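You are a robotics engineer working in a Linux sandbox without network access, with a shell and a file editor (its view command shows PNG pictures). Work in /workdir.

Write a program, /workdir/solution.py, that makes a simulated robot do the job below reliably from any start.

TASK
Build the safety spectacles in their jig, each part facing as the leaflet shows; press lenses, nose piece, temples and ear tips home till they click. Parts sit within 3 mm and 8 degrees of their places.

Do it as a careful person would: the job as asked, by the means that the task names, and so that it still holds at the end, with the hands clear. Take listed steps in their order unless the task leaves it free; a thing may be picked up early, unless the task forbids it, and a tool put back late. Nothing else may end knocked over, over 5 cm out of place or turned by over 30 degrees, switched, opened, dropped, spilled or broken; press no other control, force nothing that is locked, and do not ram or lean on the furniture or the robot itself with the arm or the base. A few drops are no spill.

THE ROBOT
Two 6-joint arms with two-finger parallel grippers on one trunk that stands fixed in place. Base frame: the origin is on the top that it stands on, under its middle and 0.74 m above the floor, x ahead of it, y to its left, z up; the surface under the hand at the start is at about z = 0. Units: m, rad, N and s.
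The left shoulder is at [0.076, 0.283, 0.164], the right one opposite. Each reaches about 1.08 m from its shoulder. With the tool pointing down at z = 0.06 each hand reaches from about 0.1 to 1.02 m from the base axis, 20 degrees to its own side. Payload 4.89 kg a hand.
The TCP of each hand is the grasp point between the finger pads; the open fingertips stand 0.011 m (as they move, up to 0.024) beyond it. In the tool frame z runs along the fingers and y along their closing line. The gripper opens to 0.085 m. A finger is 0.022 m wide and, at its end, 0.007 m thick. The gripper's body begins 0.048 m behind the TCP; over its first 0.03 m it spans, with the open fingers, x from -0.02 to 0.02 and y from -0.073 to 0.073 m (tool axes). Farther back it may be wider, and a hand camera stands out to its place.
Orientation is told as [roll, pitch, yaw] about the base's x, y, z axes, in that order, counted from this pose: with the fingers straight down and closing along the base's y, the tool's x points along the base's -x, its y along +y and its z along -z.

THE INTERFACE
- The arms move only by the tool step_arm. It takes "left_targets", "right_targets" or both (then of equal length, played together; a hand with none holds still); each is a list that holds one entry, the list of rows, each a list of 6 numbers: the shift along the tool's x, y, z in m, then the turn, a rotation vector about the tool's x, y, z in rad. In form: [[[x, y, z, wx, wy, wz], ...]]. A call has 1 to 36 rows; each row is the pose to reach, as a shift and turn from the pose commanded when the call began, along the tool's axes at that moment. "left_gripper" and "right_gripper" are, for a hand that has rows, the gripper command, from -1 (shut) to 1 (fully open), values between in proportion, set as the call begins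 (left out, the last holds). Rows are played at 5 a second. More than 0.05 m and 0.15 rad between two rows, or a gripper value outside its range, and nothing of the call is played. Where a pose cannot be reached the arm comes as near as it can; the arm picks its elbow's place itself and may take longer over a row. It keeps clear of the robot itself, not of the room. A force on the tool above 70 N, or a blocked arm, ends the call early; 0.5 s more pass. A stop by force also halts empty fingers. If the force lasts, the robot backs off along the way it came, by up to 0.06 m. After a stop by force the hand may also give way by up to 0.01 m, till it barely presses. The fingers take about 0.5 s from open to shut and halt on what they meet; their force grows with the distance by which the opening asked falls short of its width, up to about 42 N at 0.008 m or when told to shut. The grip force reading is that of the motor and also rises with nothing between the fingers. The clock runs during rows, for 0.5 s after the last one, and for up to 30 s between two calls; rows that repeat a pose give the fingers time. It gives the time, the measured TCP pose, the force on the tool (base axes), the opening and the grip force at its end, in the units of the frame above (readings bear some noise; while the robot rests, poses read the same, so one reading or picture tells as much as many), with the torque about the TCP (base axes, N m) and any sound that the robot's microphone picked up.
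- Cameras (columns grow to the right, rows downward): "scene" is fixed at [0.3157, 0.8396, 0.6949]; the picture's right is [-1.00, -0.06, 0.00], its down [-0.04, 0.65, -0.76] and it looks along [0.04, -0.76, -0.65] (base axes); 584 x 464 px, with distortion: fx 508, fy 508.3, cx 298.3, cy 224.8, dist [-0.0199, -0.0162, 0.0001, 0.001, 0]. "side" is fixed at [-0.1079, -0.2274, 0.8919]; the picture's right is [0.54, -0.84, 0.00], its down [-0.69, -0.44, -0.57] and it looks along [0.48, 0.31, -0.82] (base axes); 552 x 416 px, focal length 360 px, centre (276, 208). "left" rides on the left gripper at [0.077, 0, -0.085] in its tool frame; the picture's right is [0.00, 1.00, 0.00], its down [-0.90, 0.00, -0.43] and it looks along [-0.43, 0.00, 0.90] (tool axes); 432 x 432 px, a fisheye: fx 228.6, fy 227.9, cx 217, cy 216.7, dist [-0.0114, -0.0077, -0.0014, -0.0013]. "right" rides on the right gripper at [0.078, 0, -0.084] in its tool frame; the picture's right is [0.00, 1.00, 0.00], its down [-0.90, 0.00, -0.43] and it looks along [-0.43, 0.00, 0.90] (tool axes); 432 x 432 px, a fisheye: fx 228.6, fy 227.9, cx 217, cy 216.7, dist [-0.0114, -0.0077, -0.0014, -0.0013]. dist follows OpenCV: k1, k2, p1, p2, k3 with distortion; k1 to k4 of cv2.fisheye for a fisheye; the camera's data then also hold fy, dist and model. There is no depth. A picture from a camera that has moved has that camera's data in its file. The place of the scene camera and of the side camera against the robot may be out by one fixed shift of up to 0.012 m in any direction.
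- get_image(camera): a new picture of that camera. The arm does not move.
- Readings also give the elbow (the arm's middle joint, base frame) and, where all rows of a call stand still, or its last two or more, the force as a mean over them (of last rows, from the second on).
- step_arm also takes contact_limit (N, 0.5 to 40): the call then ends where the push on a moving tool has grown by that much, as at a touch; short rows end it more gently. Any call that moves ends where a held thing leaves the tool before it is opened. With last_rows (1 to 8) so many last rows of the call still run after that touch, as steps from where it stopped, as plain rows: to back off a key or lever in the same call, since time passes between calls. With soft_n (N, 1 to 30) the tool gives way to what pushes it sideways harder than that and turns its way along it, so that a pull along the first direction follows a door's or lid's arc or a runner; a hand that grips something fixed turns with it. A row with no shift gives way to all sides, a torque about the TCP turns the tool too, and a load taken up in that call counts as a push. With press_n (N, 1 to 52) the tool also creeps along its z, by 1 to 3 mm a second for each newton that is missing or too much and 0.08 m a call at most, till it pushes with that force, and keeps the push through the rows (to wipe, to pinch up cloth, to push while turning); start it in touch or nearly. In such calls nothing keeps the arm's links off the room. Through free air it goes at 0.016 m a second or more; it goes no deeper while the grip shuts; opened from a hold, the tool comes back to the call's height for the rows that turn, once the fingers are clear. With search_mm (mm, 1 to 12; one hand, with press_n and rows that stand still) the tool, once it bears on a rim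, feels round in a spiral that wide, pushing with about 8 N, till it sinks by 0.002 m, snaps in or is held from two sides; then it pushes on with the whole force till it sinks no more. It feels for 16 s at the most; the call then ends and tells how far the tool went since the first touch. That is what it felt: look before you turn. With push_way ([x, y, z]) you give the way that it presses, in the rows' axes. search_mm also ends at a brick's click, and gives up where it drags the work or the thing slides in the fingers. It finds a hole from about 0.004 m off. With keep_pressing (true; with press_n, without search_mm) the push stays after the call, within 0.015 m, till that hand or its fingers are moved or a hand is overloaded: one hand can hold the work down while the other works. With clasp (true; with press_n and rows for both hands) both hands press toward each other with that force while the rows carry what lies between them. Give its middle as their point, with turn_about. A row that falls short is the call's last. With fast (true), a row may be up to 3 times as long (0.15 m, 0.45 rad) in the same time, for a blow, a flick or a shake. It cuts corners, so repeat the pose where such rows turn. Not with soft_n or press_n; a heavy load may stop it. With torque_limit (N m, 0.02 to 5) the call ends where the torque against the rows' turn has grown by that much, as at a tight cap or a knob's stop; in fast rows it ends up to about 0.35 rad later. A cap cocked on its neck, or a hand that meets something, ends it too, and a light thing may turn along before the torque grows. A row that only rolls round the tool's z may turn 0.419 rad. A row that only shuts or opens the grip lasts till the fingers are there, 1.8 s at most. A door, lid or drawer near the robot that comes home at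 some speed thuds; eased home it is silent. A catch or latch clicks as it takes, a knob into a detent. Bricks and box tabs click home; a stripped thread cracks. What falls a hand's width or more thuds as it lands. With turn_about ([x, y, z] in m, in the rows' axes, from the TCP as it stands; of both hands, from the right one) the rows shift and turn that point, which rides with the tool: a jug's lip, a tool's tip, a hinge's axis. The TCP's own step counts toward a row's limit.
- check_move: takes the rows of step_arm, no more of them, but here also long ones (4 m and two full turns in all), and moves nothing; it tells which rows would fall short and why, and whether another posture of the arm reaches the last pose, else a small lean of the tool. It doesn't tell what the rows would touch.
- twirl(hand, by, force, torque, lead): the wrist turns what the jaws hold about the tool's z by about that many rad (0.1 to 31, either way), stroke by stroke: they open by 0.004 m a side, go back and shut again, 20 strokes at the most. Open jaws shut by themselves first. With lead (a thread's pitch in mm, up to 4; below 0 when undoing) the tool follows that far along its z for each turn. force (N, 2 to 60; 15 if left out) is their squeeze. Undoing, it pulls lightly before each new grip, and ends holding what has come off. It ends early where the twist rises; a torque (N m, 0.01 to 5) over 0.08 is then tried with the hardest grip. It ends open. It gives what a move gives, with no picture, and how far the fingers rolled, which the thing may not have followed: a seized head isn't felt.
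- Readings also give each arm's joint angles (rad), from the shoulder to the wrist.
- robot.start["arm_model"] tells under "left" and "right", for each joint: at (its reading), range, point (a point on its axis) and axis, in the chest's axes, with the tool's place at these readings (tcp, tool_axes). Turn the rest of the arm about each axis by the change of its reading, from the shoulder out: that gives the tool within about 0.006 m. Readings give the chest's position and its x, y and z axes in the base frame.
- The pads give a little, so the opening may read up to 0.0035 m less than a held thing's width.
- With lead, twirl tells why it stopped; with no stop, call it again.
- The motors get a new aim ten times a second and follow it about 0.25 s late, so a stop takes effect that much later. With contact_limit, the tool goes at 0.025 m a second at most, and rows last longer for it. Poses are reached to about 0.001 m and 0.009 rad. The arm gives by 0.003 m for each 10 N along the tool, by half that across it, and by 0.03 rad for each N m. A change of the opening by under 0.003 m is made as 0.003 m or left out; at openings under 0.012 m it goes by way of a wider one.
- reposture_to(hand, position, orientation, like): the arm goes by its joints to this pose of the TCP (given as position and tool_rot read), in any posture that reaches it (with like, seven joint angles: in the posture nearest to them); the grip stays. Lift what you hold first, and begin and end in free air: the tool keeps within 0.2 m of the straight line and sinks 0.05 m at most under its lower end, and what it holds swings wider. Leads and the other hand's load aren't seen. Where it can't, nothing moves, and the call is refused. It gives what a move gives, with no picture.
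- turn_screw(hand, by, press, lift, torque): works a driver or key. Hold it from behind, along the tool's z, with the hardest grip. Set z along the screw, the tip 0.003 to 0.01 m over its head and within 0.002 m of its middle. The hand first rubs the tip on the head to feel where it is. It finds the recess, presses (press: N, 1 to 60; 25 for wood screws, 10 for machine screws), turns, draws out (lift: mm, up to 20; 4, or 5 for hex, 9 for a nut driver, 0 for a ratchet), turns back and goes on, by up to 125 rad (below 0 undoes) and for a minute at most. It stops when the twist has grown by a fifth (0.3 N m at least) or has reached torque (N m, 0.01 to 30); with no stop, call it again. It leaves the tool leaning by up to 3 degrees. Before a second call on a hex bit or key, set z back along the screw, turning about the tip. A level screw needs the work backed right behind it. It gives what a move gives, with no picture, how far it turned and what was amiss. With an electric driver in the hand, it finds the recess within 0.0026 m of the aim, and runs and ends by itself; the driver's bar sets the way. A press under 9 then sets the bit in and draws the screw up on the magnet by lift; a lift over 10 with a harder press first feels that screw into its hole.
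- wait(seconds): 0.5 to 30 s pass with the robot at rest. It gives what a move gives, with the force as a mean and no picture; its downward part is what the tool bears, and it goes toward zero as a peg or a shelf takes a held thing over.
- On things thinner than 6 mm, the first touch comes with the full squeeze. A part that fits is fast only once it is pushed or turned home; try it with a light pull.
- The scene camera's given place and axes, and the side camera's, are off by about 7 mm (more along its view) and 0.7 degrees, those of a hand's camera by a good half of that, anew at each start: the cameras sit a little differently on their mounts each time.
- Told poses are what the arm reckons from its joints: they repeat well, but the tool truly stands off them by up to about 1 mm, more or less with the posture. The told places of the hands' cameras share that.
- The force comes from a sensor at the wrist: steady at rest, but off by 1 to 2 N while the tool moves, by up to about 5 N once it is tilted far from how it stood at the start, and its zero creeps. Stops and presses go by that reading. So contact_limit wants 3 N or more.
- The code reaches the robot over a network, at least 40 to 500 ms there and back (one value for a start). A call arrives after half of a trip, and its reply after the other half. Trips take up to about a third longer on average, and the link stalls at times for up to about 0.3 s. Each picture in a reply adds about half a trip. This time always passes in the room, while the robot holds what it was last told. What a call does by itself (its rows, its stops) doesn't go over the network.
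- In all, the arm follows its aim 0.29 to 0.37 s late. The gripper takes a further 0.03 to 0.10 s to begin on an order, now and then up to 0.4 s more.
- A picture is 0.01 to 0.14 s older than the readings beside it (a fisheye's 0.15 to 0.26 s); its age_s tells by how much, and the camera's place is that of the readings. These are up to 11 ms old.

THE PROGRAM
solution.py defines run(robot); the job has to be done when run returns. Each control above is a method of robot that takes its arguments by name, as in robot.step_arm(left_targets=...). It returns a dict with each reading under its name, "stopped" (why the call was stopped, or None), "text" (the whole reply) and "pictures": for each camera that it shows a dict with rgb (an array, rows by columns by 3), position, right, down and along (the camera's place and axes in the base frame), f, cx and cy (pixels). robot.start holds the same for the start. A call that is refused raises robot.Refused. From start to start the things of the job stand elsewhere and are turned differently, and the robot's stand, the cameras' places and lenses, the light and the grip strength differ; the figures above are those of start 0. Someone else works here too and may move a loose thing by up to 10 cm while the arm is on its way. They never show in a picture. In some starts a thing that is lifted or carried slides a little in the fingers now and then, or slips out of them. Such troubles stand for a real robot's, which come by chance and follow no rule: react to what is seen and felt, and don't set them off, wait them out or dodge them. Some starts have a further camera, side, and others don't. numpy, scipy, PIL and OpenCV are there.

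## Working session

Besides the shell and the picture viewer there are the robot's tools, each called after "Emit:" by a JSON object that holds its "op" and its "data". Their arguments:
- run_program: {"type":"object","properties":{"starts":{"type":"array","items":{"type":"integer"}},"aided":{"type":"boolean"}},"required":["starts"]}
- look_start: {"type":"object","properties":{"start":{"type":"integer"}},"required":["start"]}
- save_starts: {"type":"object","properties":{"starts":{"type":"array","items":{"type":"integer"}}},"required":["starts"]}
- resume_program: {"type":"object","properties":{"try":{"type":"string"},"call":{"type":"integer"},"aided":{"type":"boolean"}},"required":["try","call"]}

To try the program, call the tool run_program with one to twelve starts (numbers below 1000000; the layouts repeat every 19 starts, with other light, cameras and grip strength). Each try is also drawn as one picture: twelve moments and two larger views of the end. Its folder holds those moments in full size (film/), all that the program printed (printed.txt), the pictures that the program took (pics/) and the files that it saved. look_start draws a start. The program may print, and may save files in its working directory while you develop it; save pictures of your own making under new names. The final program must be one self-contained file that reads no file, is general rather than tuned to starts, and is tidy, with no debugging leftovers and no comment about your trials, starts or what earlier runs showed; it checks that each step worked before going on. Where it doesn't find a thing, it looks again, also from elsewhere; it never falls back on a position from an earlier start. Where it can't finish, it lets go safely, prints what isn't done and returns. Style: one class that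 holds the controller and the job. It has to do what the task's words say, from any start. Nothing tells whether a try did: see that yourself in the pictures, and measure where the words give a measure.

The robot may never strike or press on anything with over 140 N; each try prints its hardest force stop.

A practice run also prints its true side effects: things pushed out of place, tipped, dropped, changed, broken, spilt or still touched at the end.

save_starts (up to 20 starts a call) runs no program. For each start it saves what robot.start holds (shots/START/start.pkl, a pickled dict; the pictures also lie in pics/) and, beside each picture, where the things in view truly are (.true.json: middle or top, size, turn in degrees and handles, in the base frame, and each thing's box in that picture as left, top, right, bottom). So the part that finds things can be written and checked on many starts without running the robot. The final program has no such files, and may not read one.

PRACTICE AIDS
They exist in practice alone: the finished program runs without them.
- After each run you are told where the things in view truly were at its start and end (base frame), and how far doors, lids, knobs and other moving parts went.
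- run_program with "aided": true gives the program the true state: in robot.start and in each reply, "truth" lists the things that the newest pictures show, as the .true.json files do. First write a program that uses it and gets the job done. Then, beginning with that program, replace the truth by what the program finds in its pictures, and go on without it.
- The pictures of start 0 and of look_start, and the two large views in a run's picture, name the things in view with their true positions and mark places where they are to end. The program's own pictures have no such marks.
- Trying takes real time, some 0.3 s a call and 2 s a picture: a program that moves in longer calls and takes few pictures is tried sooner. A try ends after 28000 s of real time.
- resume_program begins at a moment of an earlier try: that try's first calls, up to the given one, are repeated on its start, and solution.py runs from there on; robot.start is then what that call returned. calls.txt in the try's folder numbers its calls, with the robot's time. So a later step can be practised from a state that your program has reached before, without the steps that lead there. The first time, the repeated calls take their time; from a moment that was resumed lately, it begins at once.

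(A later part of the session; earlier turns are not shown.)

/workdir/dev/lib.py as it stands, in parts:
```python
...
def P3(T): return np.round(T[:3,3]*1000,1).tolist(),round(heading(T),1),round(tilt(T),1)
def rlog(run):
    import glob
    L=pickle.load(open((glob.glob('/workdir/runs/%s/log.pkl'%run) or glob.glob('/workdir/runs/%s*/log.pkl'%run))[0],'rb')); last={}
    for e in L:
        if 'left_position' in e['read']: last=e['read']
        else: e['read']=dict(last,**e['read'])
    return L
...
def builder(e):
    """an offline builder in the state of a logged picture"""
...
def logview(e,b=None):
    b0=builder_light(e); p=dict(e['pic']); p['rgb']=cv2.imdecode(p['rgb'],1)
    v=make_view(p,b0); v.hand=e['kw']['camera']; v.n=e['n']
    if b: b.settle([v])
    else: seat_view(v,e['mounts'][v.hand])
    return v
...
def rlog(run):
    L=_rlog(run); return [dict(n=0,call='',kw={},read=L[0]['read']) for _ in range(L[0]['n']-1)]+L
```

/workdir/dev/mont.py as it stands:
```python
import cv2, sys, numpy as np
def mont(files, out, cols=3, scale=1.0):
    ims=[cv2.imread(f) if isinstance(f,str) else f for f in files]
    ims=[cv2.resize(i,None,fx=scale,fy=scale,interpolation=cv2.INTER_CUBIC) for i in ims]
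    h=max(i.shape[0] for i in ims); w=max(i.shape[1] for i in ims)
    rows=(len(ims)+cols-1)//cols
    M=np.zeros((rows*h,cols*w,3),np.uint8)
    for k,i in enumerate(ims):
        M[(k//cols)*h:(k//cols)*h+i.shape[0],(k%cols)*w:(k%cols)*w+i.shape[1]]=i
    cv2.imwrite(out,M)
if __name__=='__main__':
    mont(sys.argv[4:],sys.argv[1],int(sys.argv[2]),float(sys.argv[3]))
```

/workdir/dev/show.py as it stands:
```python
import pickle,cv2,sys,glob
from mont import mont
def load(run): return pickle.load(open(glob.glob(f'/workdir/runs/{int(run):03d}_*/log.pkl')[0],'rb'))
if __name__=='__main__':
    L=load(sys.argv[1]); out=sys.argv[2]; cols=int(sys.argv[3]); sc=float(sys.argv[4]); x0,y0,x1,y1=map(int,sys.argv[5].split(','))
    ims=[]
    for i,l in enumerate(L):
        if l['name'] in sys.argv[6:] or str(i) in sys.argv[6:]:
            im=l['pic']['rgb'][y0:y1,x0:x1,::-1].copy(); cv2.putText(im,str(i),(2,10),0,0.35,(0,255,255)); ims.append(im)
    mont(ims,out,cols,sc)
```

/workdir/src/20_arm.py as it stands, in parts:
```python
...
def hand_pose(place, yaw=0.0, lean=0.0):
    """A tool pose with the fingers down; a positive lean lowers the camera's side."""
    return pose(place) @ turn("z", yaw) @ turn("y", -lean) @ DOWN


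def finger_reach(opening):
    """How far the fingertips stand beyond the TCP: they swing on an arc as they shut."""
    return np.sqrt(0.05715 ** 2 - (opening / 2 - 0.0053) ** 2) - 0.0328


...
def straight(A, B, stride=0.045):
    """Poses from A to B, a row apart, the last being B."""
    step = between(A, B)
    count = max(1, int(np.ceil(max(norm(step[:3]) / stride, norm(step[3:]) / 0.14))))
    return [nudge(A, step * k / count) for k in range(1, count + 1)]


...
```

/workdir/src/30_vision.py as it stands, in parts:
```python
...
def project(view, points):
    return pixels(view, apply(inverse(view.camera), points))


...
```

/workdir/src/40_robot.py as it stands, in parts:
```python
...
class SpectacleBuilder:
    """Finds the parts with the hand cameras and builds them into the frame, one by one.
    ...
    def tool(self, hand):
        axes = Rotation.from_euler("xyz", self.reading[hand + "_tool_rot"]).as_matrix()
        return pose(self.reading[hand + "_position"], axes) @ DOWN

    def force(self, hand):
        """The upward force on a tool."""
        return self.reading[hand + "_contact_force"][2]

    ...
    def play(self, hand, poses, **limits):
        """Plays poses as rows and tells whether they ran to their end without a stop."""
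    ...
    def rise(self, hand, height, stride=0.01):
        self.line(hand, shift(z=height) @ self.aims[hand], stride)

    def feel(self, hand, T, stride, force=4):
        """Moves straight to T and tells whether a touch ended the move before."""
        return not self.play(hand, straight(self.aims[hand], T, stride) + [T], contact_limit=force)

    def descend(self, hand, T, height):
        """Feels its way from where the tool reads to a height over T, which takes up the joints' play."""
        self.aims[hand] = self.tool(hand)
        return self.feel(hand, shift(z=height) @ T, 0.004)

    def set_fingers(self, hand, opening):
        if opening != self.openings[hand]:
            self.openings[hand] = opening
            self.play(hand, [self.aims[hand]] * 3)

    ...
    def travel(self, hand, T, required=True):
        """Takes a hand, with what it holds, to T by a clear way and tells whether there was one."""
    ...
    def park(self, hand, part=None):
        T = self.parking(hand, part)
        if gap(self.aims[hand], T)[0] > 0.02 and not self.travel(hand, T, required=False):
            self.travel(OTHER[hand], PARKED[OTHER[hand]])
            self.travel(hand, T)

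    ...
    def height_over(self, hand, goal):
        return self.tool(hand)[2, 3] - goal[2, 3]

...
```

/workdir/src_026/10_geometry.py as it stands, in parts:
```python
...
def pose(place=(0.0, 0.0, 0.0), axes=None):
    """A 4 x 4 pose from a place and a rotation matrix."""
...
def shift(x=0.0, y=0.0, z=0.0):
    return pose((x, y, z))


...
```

```bash
cd /workdir/dev; cat nt.sh wrap.py med.py lib.py build.sh | head -220; ls ../runs | tail -30
```

```text
#!/bin/bash
# nt.sh RUN [from] [to]: short notes
awk -v a=${2:-0} -v b=${3:-99999} '{n=($1 ~ /^[0-9]+$/)?$1:$2; if(n+0>=a && n+0<=b) print}' /workdir/runs/$1/notes.txt | grep -v -E "\['head pan[^']*'\]| there | calib | slid | grip | frame sup 0.[3-9]| temple sup" | cut -c1-${W:-170}


# ======== development wrapper: logging only
import pickle, time, traceback
_NM={'safety lens':'lens','safety frame temple':'temple','safety frame front':'frame','temple holder':'holder'}
_F=open('notes.txt','w')
def _say(*a): print(*a,file=_F,flush=True)
class _Spy:
    rel=None; seen={}
    def __init__(s,robot): s.r=robot; s.start=robot.start; s.log=[]; s.truth=[]; s.n=0; s.b=None; s.Refused=robot.Refused; s.t=0; s.events=[]
    def __getattr__(s,name):
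        def call(**kw):
            was=kw
            if name=='step_arm': kw=_meddle(s,kw)
            r=getattr(s.r,name)(**kw)
            if kw is not was: r=dict(r,stopped='the held thing left the tool')
            s.n+=1; s.t=r.get('time',s.t)
            e=dict(n=s.n,call=name,kw=kw,read={k:v for k,v in r.items() if k not in('pictures','arm_model')})
            if name=='get_image':
                p=dict(r['pictures'][kw['camera']]); p['rgb']=cv2.imencode('.jpg',p['rgb'],[cv2.IMWRITE_JPEG_QUALITY,98,cv2.IMWRITE_JPEG_SAMPLING_FACTOR,cv2.IMWRITE_JPEG_SAMPLING_FACTOR_444])[1]; e['pic']=p; s.truth=r.get('truth') or []
                b=s.b; e['things']=[dict(vars(t)) for t in b.things]; e['mounts']=dict(b.mounts); e['clutter']=b.clutter; e['where']=[f.name for f in traceback.extract_stack()][-6:-1]
                e['held']=b.held and dict(kind=b.held.part.kind,tool=b.held.tool,hand=b.held.hand,width=b.held.width,index=[t is b.held.part for t in b.things].index(True))
            elif name=='check_move':
                if 'every row' not in r['text']: _say('   ?',s.n,r['text'][:170])
            else:
                ex=[l[:140] for l in r['text'].split('\n') if not l.startswith(('head pan','left_','right_','chest','time','left joints','right joints')) and 'changed by as much' not in l and l!='heard: snap' and 'stops so far' not in l]
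                if ex: _say('   !',s.n,ex)
                s.watch(r)
            s.log.append(e); return r
        return call
    def watch(s,r):
        b=s.b; tr=[x for x in r.get('truth') or [] if 'centre' in x]; mine=None
        if b.held:
            h=b.held.hand; T=pose(r[h+'_position'],Rotation.from_euler('xyz',r[h+'_tool_rot']).as_matrix())@DOWN
            P=T@inverse(b.held.tool); m=centre(b.held.part.kind,P)
            c=[x for x in tr if _NM.get(x['name'],x['name'])==b.held.part.kind]
            if c:
                mine=min(c,key=lambda x:norm(x['centre']-m)); rel=apply(inverse(T),mine['centre'])*1000
                if s.rel is not None and norm(rel-s.rel)>2: _say('   SLID',s.n,b.held.part.kind,np.round(rel-s.rel,1).tolist(),'y%d t%d'%((heading(P)-mine['yaw']+180)%360-180,tilt(P)-mine['tilt']),'w %.1f'%(r[h+'_width']*1000)); s.rel=rel; s.events.append('slid%d'%s.n)
                if s.rel is None: s.rel=rel
        else: s.rel=None
        now={}
        for x in tr: now.setdefault(x['name'],[]).append(x['centre'])
            old=s.seen.get(k)
            if old and len(old)==len(v) and not(b.held and _NM.get(k,k)==b.held.part.kind):
                for c in v:
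                    d=min(norm(np.subtract(c,o)) for o in old)
                    if d>0.0035: _say('   MOVED',s.n,k,'by %d to'%(d*1000),np.round(np.array(c)*1000).astype(int).tolist()); s.events.append('moved%d'%s.n)
        s.seen=now
_DROPS=[]
def _meddle(spy,kw):
    b=spy.b
    if not(b and b.held and b.held.part.kind in _DROPS and {'line_up','travel'}<={f.name for f in traceback.extract_stack()}): return kw
    _DROPS.remove(b.held.part.kind); h=b.held.hand; rows=kw[h+'_targets'][0]; n=1+int(len(rows)*np.random.default_rng(int(spy.t*100)).random())
    spy.r.step_arm(**{h+'_targets':[rows[:n]]}); spy.r.step_arm(**{h+'_targets':[[[0.]*6]*3],h+'_gripper':2*(b.held.width+.012)/WIDEST-1}); spy.n+=2
    spy.log+=[dict(spy.log[-1],n=spy.n-k) for k in (1,0)]; _say('   DROP TEST',spy.n)
    return {h+'_targets':[[[0.]*6]*3],h+'_gripper':-1}
def _err(spy,t):
    c=[x for x in spy.truth if _NM.get(x['name'],x['name'])==t.kind]
    if not c or t.kind not in HOLDS: return ''
    m=centre(t.kind,t.pose)-t.pose[:3,2]*(.003 if t.kind=='temple' else 0); x=min(c,key=lambda x:norm(x['centre']-m))
    return 'err %s y%d t%d'%(np.round((m-x['centre'])*1000,1).tolist(),round((heading(t.pose)-x['yaw']+180)%360-180),round(tilt(t.pose)-x['tilt']))
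def _note(self,tag,a=None,part=None,**more):
    spy=self.robot; o=' '.join('%s %.1f'%(k,v if k=='push' else v*1000) for k,v in more.items())
    if tag=='plan': o='%s %s lean %d/%d w %.1f open %.0f cost %.1f score %.2f %s %s'%(part.kind,a.hand,180-tilt(part.pose@a.tool),180-tilt(a.end@a.tool),a.width*1000,a.opening*1000,a.cost,part.score,'' if a.building else 'VIA TABLE',_err(spy,part))
    elif tag=='trouble': o='#### '+str(a)
    elif a is not None: o='sup %.2f n %d moved %s %s'%(a.support,a.count,np.round(between(part.pose,a.pose)*1000,1).tolist(),_err(spy,SimpleNamespace(kind=part.kind,pose=a.pose)))
    _say(' ' if tag!='plan' else '',spy.n,tag,o,'snap' if tag=='press' and self.snapped else '')
SpectacleBuilder.note=_note
_stock=SpectacleBuilder.take_stock
def _take(self,views):
    _stock(self,views); spy=self.robot; keep=spy.truth; spy.truth=[x for e in [e for e in spy.log if 'pic' in e][-8:] for x in e['read'].get('truth') or []][::-1]
    _say(spy.n,'stock',' | '.join('%s %.2f %s'%(t.kind[:4],t.score,_err(spy,t)[4:] or np.round(t.pose[:2,3]*1000).tolist()) for t in self.things if t.seat is None and t.kind in HOLDS),'clutter',len(self.clutter)); spy.truth=keep
SpectacleBuilder.take_stock=_take
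PATIENCE=5
def run(robot):
    spy=_Spy(robot); t0=time.time(); c0=time.process_time()
    try:
        spy.b=SpectacleBuilder(spy); spy.b.build()
    except Exception: print(traceback.format_exc()[-700:])
    pickle.dump(spy.log,open('log.pkl','wb'))
    print('END built %d calls %d sim %d real %d cpu %d'%(sum(t.seat is not None for t in spy.b.things),spy.n,spy.t,time.time()-t0,time.process_time()-c0),' '.join(spy.events[:6]))
"""med.py "{start: 'meddles'}": solution.py with forced drops (dKIND) and swivels (sKIND:deg); kinds l n t s e"""
import sys,pickle,os
plan=eval(sys.argv[1]); K=dict(l='lens',n='nose piece',t='temple',s='side shield',e='ear tip'); M={}
for s,text in plan.items():
    st=pickle.load(open('/workdir/shots/%d/start.pkl'%s,'rb')); key=tuple(round(v,3) for v in (*st['left_position'],*st['right_position']))
    M[key]=([K[w[1]] for w in text.split() if w[0]=='d'],{K[w[1]]:float(w[3:]) for w in text.split() if w[0]=='s'})
os.system('/workdir/dev/build.sh')
open('/workdir/solution.py','a').write('''
_M=%r; _SW={}; PATIENCE=7
_lu=SpectacleBuilder.line_up
def _line_up(self,seat):
    goal=_lu(self,seat); p=self.held
    if p.part.kind in _SW:
        pad=shift(z=finger_reach(p.width)-.004); a=_SW.pop(p.part.kind); _say('   SWIVEL TEST',self.robot.n,a)
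        p.tool=p.tool@pad@turn('y',a)@inverse(pad); self.robot.rel=None; goal=self.seat_pose(p.part.kind,seat)@p.tool
    return goal
SpectacleBuilder.line_up=_line_up
_run=run
def run(robot):
    here=np.array([*robot.start['left_position'],*robot.start['right_position']])
    for key,(d,s) in _M.items():
        if norm(here-key)<.003: _DROPS.extend(d); _SW.update(s)
    _run(robot)
'''%M)
import glob as _g
for _f in sorted(_g.glob('/workdir/src/*.py')): exec(compile(open(_f).read(),_f,'exec'))
from show import load
from mont import mont
from cam import View
def mkview(pic):
    R=np.array([pic['right'],pic['down'],pic['along']],float).T; u,_,vt=np.linalg.svd(R)
    op=np.zeros(pic['rgb'].shape[:2],np.float32); cv2.circle(op,(int(pic['cx']),int(pic['cy'])),int(pic['f']*1.02),1,-1)
    return SimpleNamespace(rgb=pic['rgb'].astype(np.float32),told=pose(pic['position'],u@vt),focal=np.array([pic['f'],pic['fy']]),centre=np.array([pic['cx'],pic['cy']]),dist=np.array(pic['dist']),open=op)
def draw(view,shape,T,sc=4,pad=15,col=(0,255,255)):
    i,j,s,n=outline(view,shape,T); C=np.concatenate(shape); uv=pixels(view,apply(T,C[i]+s*(C[j]-C[i])))
    lo=np.clip(uv.min(0)-pad,0,9999).astype(int); hi=(uv.max(0)+pad).astype(int)
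    im=cv2.resize(np.clip(view.rgb[lo[1]:hi[1],lo[0]:hi[0],::-1],0,255).astype(np.uint8),None,fx=sc,fy=sc,interpolation=cv2.INTER_CUBIC)
    for p in uv: cv2.circle(im,tuple(np.rint((p-lo+0.5)*sc-0.5).astype(int)),1,col,-1)
    return im
def shapefit(views,likes,build,x0,sig,reaches=(8,5,3,2,2,2)):
    """build(x)-> shape, list of camera-from-object poses"""
    x0=np.array(x0,float); x=x0.copy(); sig=np.array(sig,float)
    for reach in reaches:
        shape,Ts=build(x); C=np.concatenate(shape); obs=[]
        for v,l,T in zip(views,likes,Ts):
            i,j,s,n=outline(v,shape,T); uv=pixels(v,apply(T,C[i]+s*(C[j]-C[i]))); o,w,_=find_edges(v,l,uv,n,reach)
            obs.append((i,j,s,n,uv+o[:,None]*n,w))
        def res(x):
            shape,Ts=build(x); C=np.concatenate(shape)
            return np.concatenate([((pixels(v,apply(T,C[i]+s*(C[j]-C[i])))-t)*n).sum(1) for v,T,(i,j,s,n,t,w) in zip(views,Ts,obs)])
        W=np.concatenate([o[5] for o in obs]); r=res(x)
        J=np.array([(res(x+e)-r)/0.01 for e in np.diag(sig*0.01)]).T; dz=np.zeros(len(x))
        for _ in range(5):
            w=W/(1+((r+J@dz)/(0.25*reach))**2)
            H=J.T@(J*w[:,None])+np.eye(len(x)); dz=-np.linalg.solve(H,J.T@(w*r)+(x-x0)/sig)
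        x=x+dz*sig
    r=res(x); print('median px',np.median(np.abs(r[W>0.3])),'n',(W>0.3).sum(),'of',len(W))
    return x,np.sqrt(np.diag(np.linalg.inv(H)))*sig
import pickle,time,sys,re
ARM=eval(re.search(r'^ARM= (.*)$',open('/workdir/dev/base2.py').read(),re.M).group(1))
ARMS={h:arm_build(ARM[h],np.array([0,0,.164])) for h in HANDS}
TRUNKB=link_balls([(np.array([0,0,0.]),np.array([0,0,.04]),.05),(np.array([-.07,0,.085]),np.array([.045,0,.085]),.033),(np.array([0,0,.1]),np.array([-.13,0,.7]),.022)])
def oldview(l):
    b=[TRUNKB]
    for h in HANDS:
        b+=[link_balls(posture(ARMS[h],l['tool'][h]).links),carry(l['tool'][h],hand_balls(l['read'][h+'_width']))]
    v=make_view(l['pic'],np.concatenate(b)); v.hand=l['cam']; v.name=l['name']; return v
def alltruth(L):
    T={}
    for l in L:
        for t in l['truth'] or []: T[(t['name'],tuple(t.get('centre',())))]=t
    return [T[k] for k in sorted(T)]
def overlay(v,extra=None):
    im=v.rgb[:,:,::-1].copy(); im[v.open<0.5]=im[v.open<0.5]*0.6+[100,0,100]; return np.clip(im,0,255).astype(np.uint8)
def P3(T): return np.round(T[:3,3]*1000,1).tolist(),round(heading(T),1),round(tilt(T),1)
def rlog(run):
    import glob
    L=pickle.load(open((glob.glob('/workdir/runs/%s/log.pkl'%run) or glob.glob('/workdir/runs/%s*/log.pkl'%run))[0],'rb')); last={}
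    for e in L:
        if 'left_position' in e['read']: last=e['read']
        else: e['read']=dict(last,**e['read'])
    return L
_GR={}
def builder(e):
    """an offline builder in the state of a logged picture"""
    start=dict(e['read']); start['arm_model']=ARM; start['chest position']=[0.0001,0,.164]
    b=SpectacleBuilder(SimpleNamespace(start=start))
    b.things=[SimpleNamespace(**t) for t in e['things']]; b.mounts=dict(e['mounts']); b.clutter=e['clutter']
    b.frame=([t for t in b.things if t.kind=='frame']+[None])[0]
    b.jig=([t for t in b.things if t.kind=='jig']+[None])[0]; b.robot.check_move=lambda **k:{'text':''}
    if e.get('held') and 'index' in e['held']: b.held=SimpleNamespace(**e['held'],part=b.things[e['held']['index']])
    for h in HANDS: b.openings[h]=min(start[h+'_width'],WIDEST)
    return b
def logview(e,b=None):
    b0=builder_light(e); p=dict(e['pic']); p['rgb']=cv2.imdecode(p['rgb'],1)
    v=make_view(p,b0); v.hand=e['kw']['camera']; v.n=e['n']
    if b: b.settle([v])
    else: seat_view(v,e['mounts'][v.hand])
    return v
def toolof(read,h): return pose(read[h+'_position'],Rotation.from_euler('xyz',read[h+'_tool_rot']).as_matrix())@DOWN
def builder_light(e):
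    b=[TRUNK_BALLS]
    for h in HANDS:
        T=toolof(e['read'],h); hb=carry(T,hand_balls(e['read'][h+'_width'])); b+=[link_balls(posture(ARMS[h],T).links),hb[hb[:,3]>.005] if e.get('held') and e['held']['hand']==h else hb]
    return np.concatenate(b)
NM={'safety lens':'lens','safety frame temple':'temple','safety frame front':'frame','temple holder':'holder'}
def truepose(t):
    k=NM.get(t['name'],t['name']); T=turn('z',t['yaw'])
    if k=='nose piece' and t['tilt']==15: T=T@turn('x',15)
    T[:3,3]=np.array(t['centre'])-centre(k,T)+([0,0,.003] if k=='temple' else 0); return T
_rlog=rlog
def rlog(run):
    L=_rlog(run); return [dict(n=0,call='',kw={},read=L[0]['read']) for _ in range(L[0]['n']-1)]+L
#!/bin/bash
cd /workdir; cat src/*.py > solution.py; [ "$1" = final ] || cat dev/wrap.py >> solution.py; python -c "import ast;ast.parse(open('solution.py').read())"; wc -l solution.py
026_start4
026_start5
026_start6
026_start7
026_start8
026_start9
027_start10
027_start13
027_start14
027_start15
027_start16
027_start17
027_start18
027_start22
027_start4
027_start5
027_start7
027_start9
028_start0
028_start1
028_start11
028_start12
028_start13
028_start2
028_start3
028_start5
028_start6
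028_start7
028_start8
028_start9
```

```bash
cd /workdir/dev; ./nt.sh 028_start8 0 420 | cut -c1-160 | head -120
```

```text
31 stock lens 0.84 [0.2, -0.6, -1.8] y-1 t2 | lens 0.81 [0.0, -0.8, -2.1] y180 t2 | ear  0.96 [0.2, -0.7, -0.3] y0 t0 | ear  0.88 [0.2, -1.1, -0.2] y0 t0 | nose
60 stock lens 0.77 [0.5, -0.8, -1.3] y180 t3 | lens 0.75 [0.3, -0.6, -1.4] y-2 t2 | ear  1.00 [0.2, -0.2, -0.5] y0 t0 | ear  0.94 [0.7, -0.7, -0.2] y0 t0 | nose
 75 plan lens left lean 0/0 w 33.7 open 48 cost -0.5 score 0.92  err [0.6, -0.2, -0.3] y-180 t0 
  85 held sup 0.68 n 110 moved [0.2, -0.2, -0.1, 0.5, -0.3, -0.0] err [-0.4, 0.1, 0.5] y-180 t0 
   SLID 86 lens [3.1, 0.7, -0.1] y-179 t-1 w 34.0
  87 peck u 0.0 v 0.0 height 3.1 
   ! 94 ['stopped in row 4 (left hand): the force on the tool passed its limit at 70 N (the readings are from after the stop); the commanded pose is n']
  94 press push 0.3 sunk 0.1 
  102 press push 54.7 sunk -0.6 
  113 press push 54.0 sunk -1.1 
  119 trouble #### the lens did not click 
152 stock lens 0.80 [0.3, -0.9, -2.3] y-1 t1 | lens 0.77 [0.4, 0.0, 0.1] y-173 t10 | ear  0.99 [0.5, -0.7, -0.2] y0 t0 | ear  0.99 [0.6, -0.3, -0.1] y0 t0 | nos
 171 plan lens left lean 15/15 w 48.7 open 63 cost -0.0 score 0.96 VIA TABLE err [0.7, -1.0, -0.2] y180 t0 
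 204 plan lens right lean 0/0 w 33.7 open 48 cost -1.1 score 0.95 VIA TABLE err [1.0, 0.0, 0.2] y0 t1 
 234 plan lens right lean 0/0 w 33.7 open 48 cost -0.9 score 0.94 VIA TABLE err [1.0, -0.5, 0.2] y179 t0 
 265 plan lens right lean 0/0 w 33.7 open 48 cost -0.9 score 0.93 VIA TABLE err [0.9, -0.1, 0.2] y179 t0 
 294 plan lens right lean 0/0 w 33.7 open 48 cost -0.9 score 0.92 VIA TABLE err [1.5, -0.5, 0.2] y-179 t0 
 325 plan lens right lean 0/0 w 33.7 open 48 cost -0.9 score 0.93 VIA TABLE err [1.0, -0.1, 0.2] y180 t0 
   ! 334 ['stopped in row 14 (right hand): the held thing left the tool; the commanded pose is now the measured one']
   SLID 334 lens [-1.3, -1.5, 29.7] y-173 t0 w 0.0
  334 trouble #### the lens slipped out of the fingers 
371 stock lens 0.90 [-0.2, -1.0, 0.0] y-180 t2 | lens 0.77 [0.4, -0.1, -1.4] y178 t1 | ear  0.98 [0.6, 0.2, -0.5] y0 t0 | ear  0.94 [0.4, -0.5, -0.4] y0 t0 | no
 389 plan lens right lean 0/0 w 33.7 open 48 cost -1.0 score 0.95 VIA TABLE err [0.9, -0.5, -0.0] y-1 t0 
   ! 399 ['stopped in row 8 (right hand): the held thing left the tool; the commanded pose is now the measured one']
   SLID 399 lens [-1.3, 1.3, 34.8] y-17 t0 w 0.0
  399 trouble #### the lens slipped out of the fingers 
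   SWIVEL TEST 713 -12.0
   DROP TEST 808
```

```bash
cd /workdir/dev; export OMP_NUM_THREADS=1 OPENBLAS_NUM_THREADS=1; cat > /tmp/a1.py <<'E'
from lib import *
L=rlog('028_start8')
for n in (203,233,264,293,324,388):
    e=[e for e in L[:n] if 'pic' in e][-1]
    print(e['n'],[(t['kind'][:4],P3(t['pose'])) for t in e['things'] if t['kind'] in('lens','frame','holder')])
e=[e for e in L[:233] if 'pic' in e][-1]
b=builder(e)
print([(t.kind,P3(t.pose),t.seat is not None) for t in b.things])
print([ (x['n'],x['read']['text'][:150]) for x in L[119:400] if x['call']=='check_move' and 'every row' not in x['read']['text']])
print([(x['name'],x.get('centre'),x.get('yaw'),x.get('tilt')) for x in e['read']['truth']])
E
PYTHONPATH=. python /tmp/a1.py
```

```text
Traceback (most recent call last):
  File "/tmp/a1.py", line 1, in <module>
    from lib import *
  File "/workdir/dev/lib.py", line 2, in <module>
    for _f in sorted(_g.glob('/workdir/src/*.py')): exec(compile(open(_f).read(),_f,'exec'))
                                                    ~~~~^^^^^^^^^^^^^^^^^^^^^^^^^^^^^^^^^^^^
  File "/workdir/src/00_head.py", line 8, in <module>
    import cv2
ModuleNotFoundError: No module named 'cv2'
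```

```bash
cd /workdir/dev; echo $PYTHONPATH; cat > r.sh <<'E'
#!/bin/bash
# r.sh: runs python from stdin with lib loaded
cd /workdir/dev; export OMP_NUM_THREADS=1 OPENBLAS_NUM_THREADS=1
(echo "from lib import *"; cat) > /workdir/dev/_tmp_$$.py; python /workdir/dev/_tmp_$$.py "$@"; rm -f /workdir/dev/_tmp_$$.py
E
chmod +x r.sh; tail -n +2 /tmp/a1.py | ./r.sh
```

```text
199 [('fram', ([250.2, 49.3, 26.2], np.float64(-90.0), np.float64(0.0))), ('hold', ([158.2, -209.2, 0.0], np.float64(-90.3), np.float64(0.0))), ('lens', ([180.3, 219.9, 0.3], np.float64(-131.3), np.float64(0.5))), ('lens', ([251.2, 78.3, 30.6], np.float64(97.2), np.float64(16.8)))]
229 [('fram', ([250.2, 49.3, 26.2], np.float64(-90.0), np.float64(0.0))), ('hold', ([158.2, -209.2, 0.0], np.float64(-90.3), np.float64(0.0))), ('lens', ([180.1, 220.4, 0.6], np.float64(-19.8), np.float64(0.3))), ('lens', ([251.2, 78.3, 30.6], np.float64(97.2), np.float64(16.8)))]
260 [('fram', ([250.2, 49.3, 26.2], np.float64(-90.0), np.float64(0.0))), ('hold', ([158.2, -209.2, 0.0], np.float64(-90.3), np.float64(0.0))), ('lens', ([180.1, 220.1, 0.5], np.float64(-115.7), np.float64(0.2))), ('lens', ([251.2, 78.3, 30.6], np.float64(97.2), np.float64(16.8)))]
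289 [('fram', ([250.2, 49.3, 26.2], np.float64(-90.0), np.float64(0.0))), ('hold', ([158.2, -209.2, 0.0], np.float64(-90.3), np.float64(0.0))), ('lens', ([180.0, 219.5, 0.8], np.float64(-138.5), np.float64(0.0))), ('lens', ([251.2, 78.3, 30.6], np.float64(97.2), np.float64(16.8)))]
320 [('fram', ([250.2, 49.3, 26.2], np.float64(-90.0), np.float64(0.0))), ('hold', ([158.2, -209.2, 0.0], np.float64(-90.3), np.float64(0.0))), ('lens', ([180.2, 219.9, 0.5], np.float64(-107.2), np.float64(0.1))), ('lens', ([251.2, 78.3, 30.6], np.float64(97.2), np.float64(16.8)))]
384 [('fram', ([250.2, 49.3, 26.2], np.float64(-90.0), np.float64(0.0))), ('hold', ([158.3, -207.8, 0.0], np.float64(-90.2), np.float64(0.0))), ('lens', ([178.8, 220.8, 0.3], np.float64(-18.7), np.float64(2.5))), ('lens', ([250.3, 78.5, 28.9], np.float64(88.3), np.float64(7.7)))]
[('frame', ([250.2, 49.3, 26.2], np.float64(-90.0), np.float64(0.0)), False), ('jig', ([250.2, 49.3, 0.2], np.float64(-90.0), np.float64(0.0)), False), ('leaflet', ([424.0, 95.0, 0.0], np.float64(-91.0), np.float64(27.0)), False), ('lens rest', ([310.4, 264.5, 0.0], np.float64(-82.2), np.float64(0.0)), False), ('holder', ([158.2, -209.2, 0.0], np.float64(-90.3), np.float64(0.0)), False), ('lens', ([180.1, 220.4, 0.6], np.float64(-19.8), np.float64(0.3)), False), ('lens', ([251.2, 78.3, 30.6], np.float64(97.2), np.float64(16.8)), False), ('ear tip', ([196.8, -268.8, 12.3], np.float64(-90.3), np.float64(0.2)), False), ('ear tip', ([124.9, -268.4, 12.4], np.float64(-90.5), np.float64(0.1)), False), ('nose piece', ([141.5, -11.2, 11.5], np.float64(-178.5), np.float64(95.8)), False), ('temple', ([125.9, -148.0, 11.9], np.float64(-90.3), np.float64(0.2)), False), ('temple', ([197.3, -148.2, 11.8], np.float64(-90.4), np.float64(0.4)), False), ('side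 shield', ([187.5, 99.5, 1.2], np.float64(50.8), np.float64(8.0)), False), ('side shield', ([307.5, -69.3, -1.2], np.float64(135.2), np.float64(5.1)), False)]
[]
[('side shield', [0.314, -0.061, 0.017], 134.0, 0), ('side shield', [0.193, 0.095, 0.022], 51.0, 16), ('nose piece', [0.14, -0.02, 0.006], 20.0, 15), ('safety lens', [0.25, 0.079, 0.034], -90.0, 7), ('safety frame temple', [0.125, -0.148, 0.066], -90.0, 0), ('ear tip', [0.118, -0.268, 0.034], -90.0, 0), ('safety lens', [0.18, 0.221, 0.004], -20.0, 0), ('safety frame temple', [0.197, -0.148, 0.066], -90.0, 0), ('ear tip', [0.19, -0.268, 0.034], -90.0, 0), ('lens rest', [0.311, 0.266, 0.011], -82.0, 0), ('safety frame front', [0.25, 0.05, 0.03], -91.0, 0), ('steel test ball', [0.237, 0.431, 0.012], -87.0, 0), ('odds tin', [0.237, 0.431, 0.009], -87.0, 0), ('leaflet', [0.524, 0.09, 0.133], -90.0, 0), ('temple holder', [0.158, -0.208, 0.015], -90.0, 0)]
```

```bash
cd /workdir/dev; ./nt.sh 028_start2 150 2000 | cut -c1-150 | tail -22; cat sv.py | head -20; cat resume.py
```

```text
  173 peck u 0.0 v 0.0 height 3.5 
  182 press push 27.3 sunk -1.3 snap
 204 plan temple right lean 0/0 w 3.9 open 18 cost -1.4 score 0.89  err [-0.4, -1.9, -0.1] y-1 t0 
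   SLID 216 temple [42.6, 0.4, 103.1] y97 t-90 w 0.0
  216 trouble #### the temple slipped out of the fingers 
249 stock ear  1.00 [-0.9, -1.9, -0.6] y0 t0 | ear  0.99 [-1.0, -1.4, -0.7] y0 t0 | temp 0.79 [-1.1, -1.1, 0.4] y0 t0 | side 0.83 [0.4, -1.5, -0.6] y1
 264 plan temple right lean 0/0 w 3.9 open 18 cost -1.4 score 0.91  err [-0.6, -2.0, 0.0] y0 t0 
  275 held sup 0.90 n 93 moved [0.4, -1.8, 0.1, -4.8, -2.8, 0.1] err [-0.6, -1.4, -0.1] y0 t1 
  277 peck u 0.0 v 0.0 height 5.4 
  279 peck u 1.4 v 0.0 height 1.4 
  280 press push 8.9 sunk -1.2 snap
  292 trouble #### no temple is to be seen 
324 stock ear  0.98 [-0.2, -1.3, -0.5] y-1 t0 | ear  0.97 [-0.5, -1.2, -0.5] y1 t0 | side 0.81 [0.7, -1.1, 0.1] y-1 t2 | side 0.80 [0.0, -0.3, -1.6] y
  324 trouble #### no temple is to be seen 
356 stock ear  0.98 [-0.5, -1.4, -0.5] y0 t0 | ear  0.97 [-0.5, -1.2, -0.4] y-1 t0 | side 0.82 [-1.0, -0.5, -1.3] y0 t1 | side 0.82 [1.2, -0.9, 0.3] y
  356 trouble #### no temple is to be seen 
388 stock ear  0.99 [-0.5, -1.3, -0.5] y0 t0 | ear  0.98 [-0.6, -1.3, -0.6] y0 t0 | side 0.87 [0.2, -1.4, -0.1] y1 t1 | side 0.83 [-0.9, -1.1, -2.0] y
  388 trouble #### no temple is to be seen 
420 stock ear  0.98 [-0.5, -1.3, -0.5] y-1 t0 | ear  0.96 [-0.7, -1.3, -0.6] y0 t0 | side 0.82 [0.5, -1.3, -0.0] y-1 t2 | side 0.80 [-0.4, -0.4, -1.4]
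  420 trouble #### no temple is to be seen 
452 stock ear  0.99 [-0.5, -1.3, -0.6] y0 t0 | ear  0.97 [-0.5, -1.3, -0.5] y-1 t0 | side 0.83 [-0.6, -0.8, -1.4] y-1 t1 | side 0.82 [0.8, -1.2, -0.2]
  452 trouble #### no temple is to be seen 
"""sv.py RUN n1 n2 ... : logged pictures with the believed things drawn on"""
from lib import *
L=rlog(sys.argv[1]); ims=[]; sc=float(__import__('os').environ.get('SC',1.5))
for n in map(int,sys.argv[2:]):
    e=[x for x in L if 'pic' in x and x['n']<=n][-1]; v=logview(e)
    im=cv2.resize(np.clip(v.rgb[:,:,::-1],0,255).astype(np.uint8),None,fx=sc,fy=sc,interpolation=cv2.INTER_CUBIC)
    if not __import__('os').environ.get('RAW'):
      for c in cv2.findContours(v.open.astype(np.uint8),cv2.RETR_LIST,cv2.CHAIN_APPROX_NONE)[0]: cv2.polylines(im,[(c*sc).astype(int)],True,(200,0,200),1)
      for t in e['things']:
        if t['kind'] in('leaflet','jig'): continue
        T=inverse(v.camera)@t['pose']
        if T[2,3]<0.03: continue
        try: i,j,s,_=outline(v,SHAPES[t['kind']],T,3)
        except Exception: continue
        C=np.concatenate(SHAPES[t['kind']])
        for p in pixels(v,apply(T,C[i]+s*(C[j]-C[i]))): cv2.circle(im,tuple(np.rint((p+.5)*sc-.5).astype(int)),0,(0,255,255),-1)
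    cv2.putText(im,'%d %s %s'%(e['n'],v.hand,e['where'][-2]),(5,18),0,.55,(255,255,255),1); ims.append(im)
mont(ims,'../v/a.png',min(len(ims),3 if sc<1.3 else 2))
"""resume.py RUN CALL [extra.py]: solution.py that goes on from that call of a logged try (hands empty)"""
from lib import *
import base64,zlib,os
L=rlog(sys.argv[1]); n=int(sys.argv[2])
e=[x for x in L if 'pic' in x and x['n']>n]; e=e[0] if e else [x for x in L if 'pic' in x][-1]
st=dict(things=e['things'],mounts=e['mounts'],clutter=e['clutter'],arm=ARM)
os.system('/workdir/dev/build.sh')
s=open('/workdir/solution.py').read()
s=s.replace('troubles, known, stale = 0, False, False','troubles, known, stale = 0, True, True')
s+='''
import base64,zlib
_ST=pickle.loads(zlib.decompress(base64.b64decode(%r)))
_init=SpectacleBuilder.__init__
def _resumed(self,robot):
    robot.start=dict(robot.r.wait(seconds=0.5),arm_model=_ST['arm']); robot.n=%d+1; _init(self,robot)
    self.things=[SimpleNamespace(**t) for t in _ST['things']]; self.mounts=_ST['mounts']; self.clutter=_ST['clutter']
    self.frame,self.jig=self.all_of('frame')[0],self.all_of('jig')[0]
    self.openings={h:min(robot.start[h+'_width'],WIDEST) for h in HANDS}
SpectacleBuilder.__init__=_resumed
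'''%(base64.b64encode(zlib.compress(pickle.dumps(st))).decode(),n)
if len(sys.argv)>3: s+=open(sys.argv[3]).read()
open('/workdir/solution.py','w').write(s)
print([(t['kind'],t['seat'] is not None) for t in e['things'] if t['kind'] in HOLDS])
```

```bash
cd /workdir/dev; ./r.sh <<'E'
L=rlog('028_start2')
P=[e for e in L[292:324] if 'pic' in e]
ims=[]
for e in P:
    v=logview(e); uv=project(v,np.array([[.228,.074,.037]]))[0].astype(int); r=70
    im=cv2.copyMakeBorder(np.ascontiguousarray(v.rgb[:,:,::-1]),200,200,200,200,0)[uv[1]+200-r:uv[1]+200+r,uv[0]+200-r:uv[0]+200+r]
    ims.append(cv2.resize(im,None,fx=2,fy=2,interpolation=cv2.INTER_CUBIC))
mont(ims,'../v/a.png',4)
E
```

```text
(no output)
```

View /workdir/v/a.png

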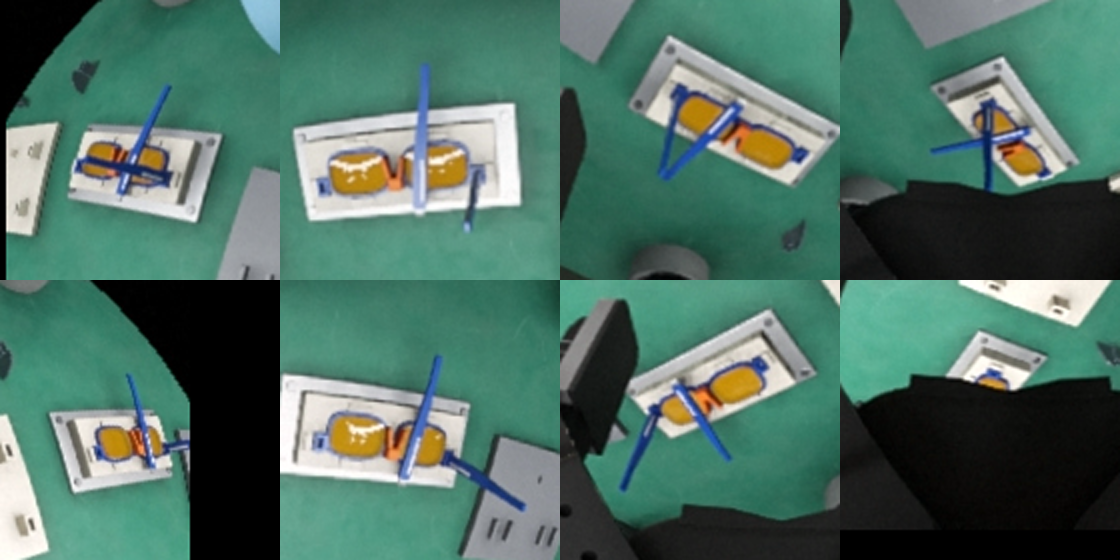

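```bash
cd /workdir/dev; ./nt.sh 028_start7 200 2000 | cut -c1-130 | tail -16; ./r.sh <<'E'
L=rlog('028_start7')
P=[e for e in L if 'pic' in e and 'examine' in e['where']][-6:]
ims=[]
for e in P:
    v=logview(e); uv=project(v,np.array([[.247,.083,.002]]))[0].astype(int); r=120
    im=cv2.copyMakeBorder(np.ascontiguousarray(v.rgb[:,:,::-1]),200,200,200,200,0)[uv[1]+200-r:uv[1]+200+r,uv[0]+200-r:uv[0]+200+r]
    ims.append(cv2.resize(im,None,fx=1.4,fy=1.4,interpolation=cv2.INTER_CUBIC)); print(e['n'],e['kw'])
mont(ims[:3],'../v/a.png',3)
print([(x['name'],x.get('centre'),x.get('yaw'),x.get('tilt')) for x in e['read']['truth'] if 'temple' in x['name']])
print([(t['kind'],P3(t['pose'])) for t in e['things'] if t['kind']=='temple'])
E
```

```text
  257 trouble #### the nose piece slipped out of the fingers 
294 stock ear  0.94 [-0.5, -0.1, -0.5] y0 t0 | ear  0.92 [0.5, -0.7, -0.5] y0 t0 | nose 0.85 [0.5, -1.1, 1.1] y21 t4 | temp 0.69 [
 313 plan nose piece left lean 60/30 w 26.7 open 41 cost 3.7 score 0.88 VIA TABLE err [0.1, -0.9, 0.1] y-2 t0 
   SLID 324 nose piece [2.1, 0.6, -0.7] y-5 t-3 w 28.4
 345 plan nose piece left lean 14/0 w 12.4 open 26 cost -1.2 score 0.95  err [0.3, -1.2, 0.4] y0 t0 
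  356 held sup 0.72 n 91 moved [0.0, -0.5, -0.2, 0.1, -0.8, 0.4] err [0.4, 0.0, -0.7] y0 t-2 
  358 peck u 0.0 v 0.0 height 3.1 
  368 press push 33.3 sunk -1.5 snap
 389 plan temple left lean 0/0 w 3.9 open 18 cost -1.4 score 0.76  err [0.1, -0.3, 0.3] y0 t0 
   SLID 401 temple [50.3, 32.9, 137.0] y172 t-89 w 0.0
  401 trouble #### the temple slipped out of the fingers 
433 stock ear  0.95 [0.4, -0.8, -0.4] y0 t0 | ear  0.95 [-0.6, -0.2, -0.5] y0 t0 | temp 0.70 [1.2, 0.7, 2.1] y-111 t-2 | temp 0.68
478 stock ear  0.98 [-0.7, -0.4, -0.4] y0 t0 | ear  0.96 [0.4, -0.8, -0.5] y0 t0 | temp 0.72 [-0.1, -1.1, 0.4] y0 t0 | temp 0.70 [
523 stock ear  0.96 [-0.6, -0.1, -0.5] y0 t0 | ear  0.93 [0.5, -0.7, -0.5] y0 t0 | temp 0.69 [-0.1, -0.5, 0.4] y0 t0 | temp 0.67 [
568 stock ear  0.96 [-0.5, -0.2, -0.4] y0 t0 | ear  0.95 [0.5, -0.7, -0.4] y0 t0 | temp 0.70 [2.8, 5.5, 0.7] y111 t2 | temp 0.70 [
 587 plan temple left lean 11/0 w 9.9 open 17 cost 2.0 score 0.65 VIA TABLE err [0.9, 0.5, 4.8] y96 t-1 
529 {'camera': 'left'}
533 {'camera': 'left'}
536 {'camera': 'left'}
575 {'camera': 'left'}
579 {'camera': 'left'}
582 {'camera': 'left'}
[('safety frame temple', [0.247, 0.083, 0.002], 88.0, 90), ('safety frame temple', [0.344, -0.099, 0.066], -104.0, 0), ('temple holder', [0.291, -0.148, 0.015], -104.0, 0)]
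[('temple', ([254.4, 142.7, 4.7], np.float64(-160.7), np.float64(92.1))), ('temple', ([343.6, -99.5, 11.9], np.float64(-103.9), np.float64(0.2)))]
```

View /workdir/v/a.png

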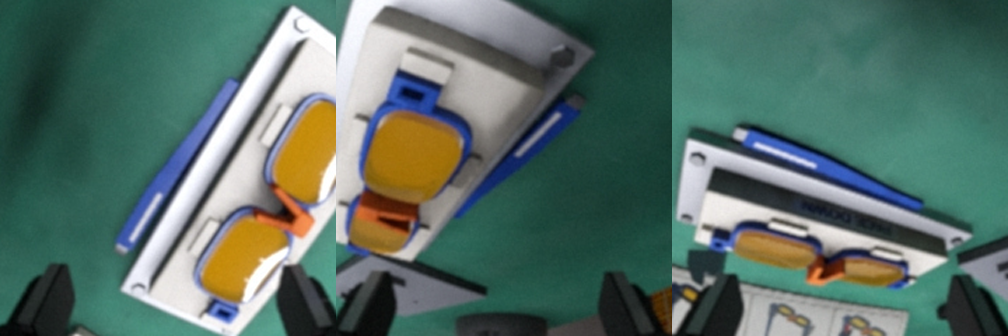

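```bash
cd /workdir/dev; cat > /tmp/x1.py <<'E'
def _tr(self,name='temple'):
    r=self.robot.get_image(camera='left'); return [(np.round(np.array(x['centre'])*1000).tolist(),x['yaw'],x['tilt']) for x in r['truth'] if name in x['name'] and 'holder' not in x['name'] and x['centre'][2]<.03]
def _build(self):
    self.things=[t for t in self.things if t.kind!='temple' or t.pose[2,3]>.008]
    hand='left'; self.park('right'); self.set_fingers(hand,0.0)
    P=np.array([.2465,.100,.0046])
    for f,dx in ((3,-.012),(5,-.012),(8,-.012)):
        T=hand_pose(P+[-.006,0,0],90,0)@shift(z=-finger_reach(0.0))
        self.travel(hand,shift(z=.04)@T)
        a=_tr(self); idle=self.force(hand)
        self.descend(hand,T,.005); t=self.feel(hand,shift(z=-.004)@T,.001,3)
        print('touch',t,round(self.height_over(hand,T)*1000,1),round(self.force(hand)-idle,1))
        S=self.aims[hand]
        self.play(hand,straight(S,shift(x=dx)@S,.003)+[shift(x=dx)@S],press_n=f)
        print(f,np.round(self.reading[hand+'_contact_force'],1),np.round((self.tool(hand)-S)[:3,3]*1000,1))
        self.aims[hand]=self.tool(hand); self.rise(hand,.04,.004)
        b=_tr(self); print(a,b); P[0]=b[0][0][0]/1000
SpectacleBuilder.build=_build
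E
python resume.py 028_start7 433 /tmp/x1.py; grep -n -E "^ *43[0-5]" ../runs/028_start7/calls.txt | cut -c1-100
```

```text
1968 solution.py
[('lens', True), ('lens', True), ('nose piece', True), ('ear tip', False), ('ear tip', False), ('temple', False), ('temple', False), ('side shield', False), ('side shield', False)]
430:430 839.2 s get_image
431:431 839.8 s check_move
432:432 842.1 s step_arm
433:433 842.4 s get_image
434:434 863.0 s check_move
435:435 867.9 s step_arm
```

Emit:
{"op": "resume_program", "data": {"try": "028_start7", "call": 433, "aided": true}}

```text
start 7: the program ran to its end; ended at 901 s after 30 calls; force stops 0; side effects: none; picture: runs/029_start7/film.png
truly, at the start (base frame, m): side shield middle [0.414, -0.177, 0.017], turned 6.0 degrees; side shield middle [0.401, 0.03, 0.017], turned 31.0 degrees; nose piece middle [0.175, 0.252, 0.011], turned 147.0 degrees; safety lens middle [0.299, 0.359, 0.025], turned -109.0 degrees; safety frame temple middle [0.274, -0.082, 0.066], turned -104.0 degrees; ear tip middle [0.239, -0.197, 0.034], turned -104.0 degrees; safety lens middle [0.27, 0.274, 0.025], turned -109.0 degrees; safety frame temple middle [0.344, -0.099, 0.066], turned -104.0 degrees; ear tip middle [0.308, -0.214, 0.034], turned -104.0 degrees; leaflet middle [0.555, 0.092, 0.133], turned -89.0 degrees; steel test ball middle [0.404, 0.345, 0.012], turned -78.0 degrees; odds tin middle [0.404, 0.345, 0.009], turned -78.0 degrees; sealed screw box middle [0.67, 0.624, 0.105], turned -86.0 degrees; temple holder middle [0.291, -0.148, 0.015], turned -104.0 degrees; sealed poly bag box middle [0.68, -0.42, 0.035], turned -93.0 degrees; safety frame front middle [0.3, 0.1, 0.03], turned -90.0 degrees
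truly, at the end (base frame, m): side shield middle [0.414, -0.177, 0.017], turned 6.0 degrees; side shield middle [0.401, 0.03, 0.017], turned 31.0 degrees; nose piece middle [0.301, 0.1, 0.035], turned -90.0 degrees; safety lens middle [0.3, 0.067, 0.031], turned -91.0 degrees; safety frame temple middle [0.247, 0.083, 0.002], turned 89.0 degrees; ear tip middle [0.239, -0.197, 0.034], turned -104.0 degrees; safety lens middle [0.3, 0.133, 0.031], turned -90.0 degrees; safety frame temple middle [0.344, -0.099, 0.066], turned -104.0 degrees; ear tip middle [0.308, -0.214, 0.034], turned -104.0 degrees; safety frame front middle [0.3, 0.1, 0.03], turned -90.0 degrees; lens rest middle [0.257, 0.326, 0.011], turned -109.0 degrees; temple holder middle [0.291, -0.148, 0.015], turned -104.0 degrees; steel test ball middle [0.404, 0.345, 0.012], turned -78.0 degrees; odds tin middle [0.404, 0.345, 0.009], turned -78.0 degrees; leaflet middle [0.555, 0.092, 0.133], turned -89.0 degrees; sealed poly bag box middle [0.68, -0.42, 0.035], turned -93.0 degrees
touch True -0.6 0.5
3 [0.  0.8 1.6] [-12.6   0.1  -2. ]
[([247.0, 83.0, 2.0], 88.0, 90)] [([247.0, 83.0, 2.0], 88.0, 90)]
touch True -0.6 0.9
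5 [-0.2  1.2  1.3] [-12.5   0.1  -3.4]
[([247.0, 83.0, 2.0], 88.0, 90)] [([247.0, 83.0, 2.0], 88.0, 90)]
touch True -0.4 0.8
8 [1.8 2.7 7.1] [-11.9   0.4  -4.1]
[([247.0, 83.0, 2.0], 88.0, 90)] [([247.0, 83.0, 2.0], 89.0, 90)]
END built 3 calls 463 sim 900 real 44 cpu 0
```

```bash
cd /workdir/dev; cat > /tmp/x1.py <<'E'
def _tr(self,name='temple'):
    r=self.robot.get_image(camera='left'); return [(np.round(np.array(x['centre'])*1000).tolist(),x['yaw'],x['tilt']) for x in r['truth'] if name in x['name'] and 'holder' not in x['name'] and x['centre'][2]<.03]
def _build(self):
    self.things=[t for t in self.things if t.kind!='temple' or t.pose[2,3]>.008]
    hand='left'; self.park('right'); self.set_fingers(hand,0.0)
    P=np.array([.2465,.095,.0046])
    for f,dx,yaw,lean in ((4,-.008,0,0),(9,-.008,0,0),(6,-.008,90,0)):
        T=hand_pose(P+[-.003,0,0],yaw,lean)@shift(z=-finger_reach(0.0))
        self.travel(hand,shift(z=.04)@T)
        a=_tr(self); idle=self.force(hand)
        self.descend(hand,T,.005); t=self.feel(hand,shift(z=-.004)@T,.001,3)
        print('touch',t,round(self.height_over(hand,T)*1000,1),round(self.force(hand)-idle,1))
        S=shift(z=-.0003*f)@self.aims[hand]; self.play(hand,[S]*3); print('pressed',np.round(self.reading[hand+'_contact_force'],1),round(self.height_over(hand,T)*1000,1))
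        self.play(hand,straight(S,shift(x=dx)@S,.002)+[shift(x=dx)@S])
        print(f,np.round(self.reading[hand+'_contact_force'],1),np.round((self.tool(hand)-T)[:3,3]*1000,1))
        self.aims[hand]=self.tool(hand); self.rise(hand,.04,.004)
        b=_tr(self); print(a,b); P[0]=b[0][0][0]/1000
SpectacleBuilder.build=_build
E
python resume.py 028_start7 433 /tmp/x1.py >/dev/null
```

```text
(no output)
```

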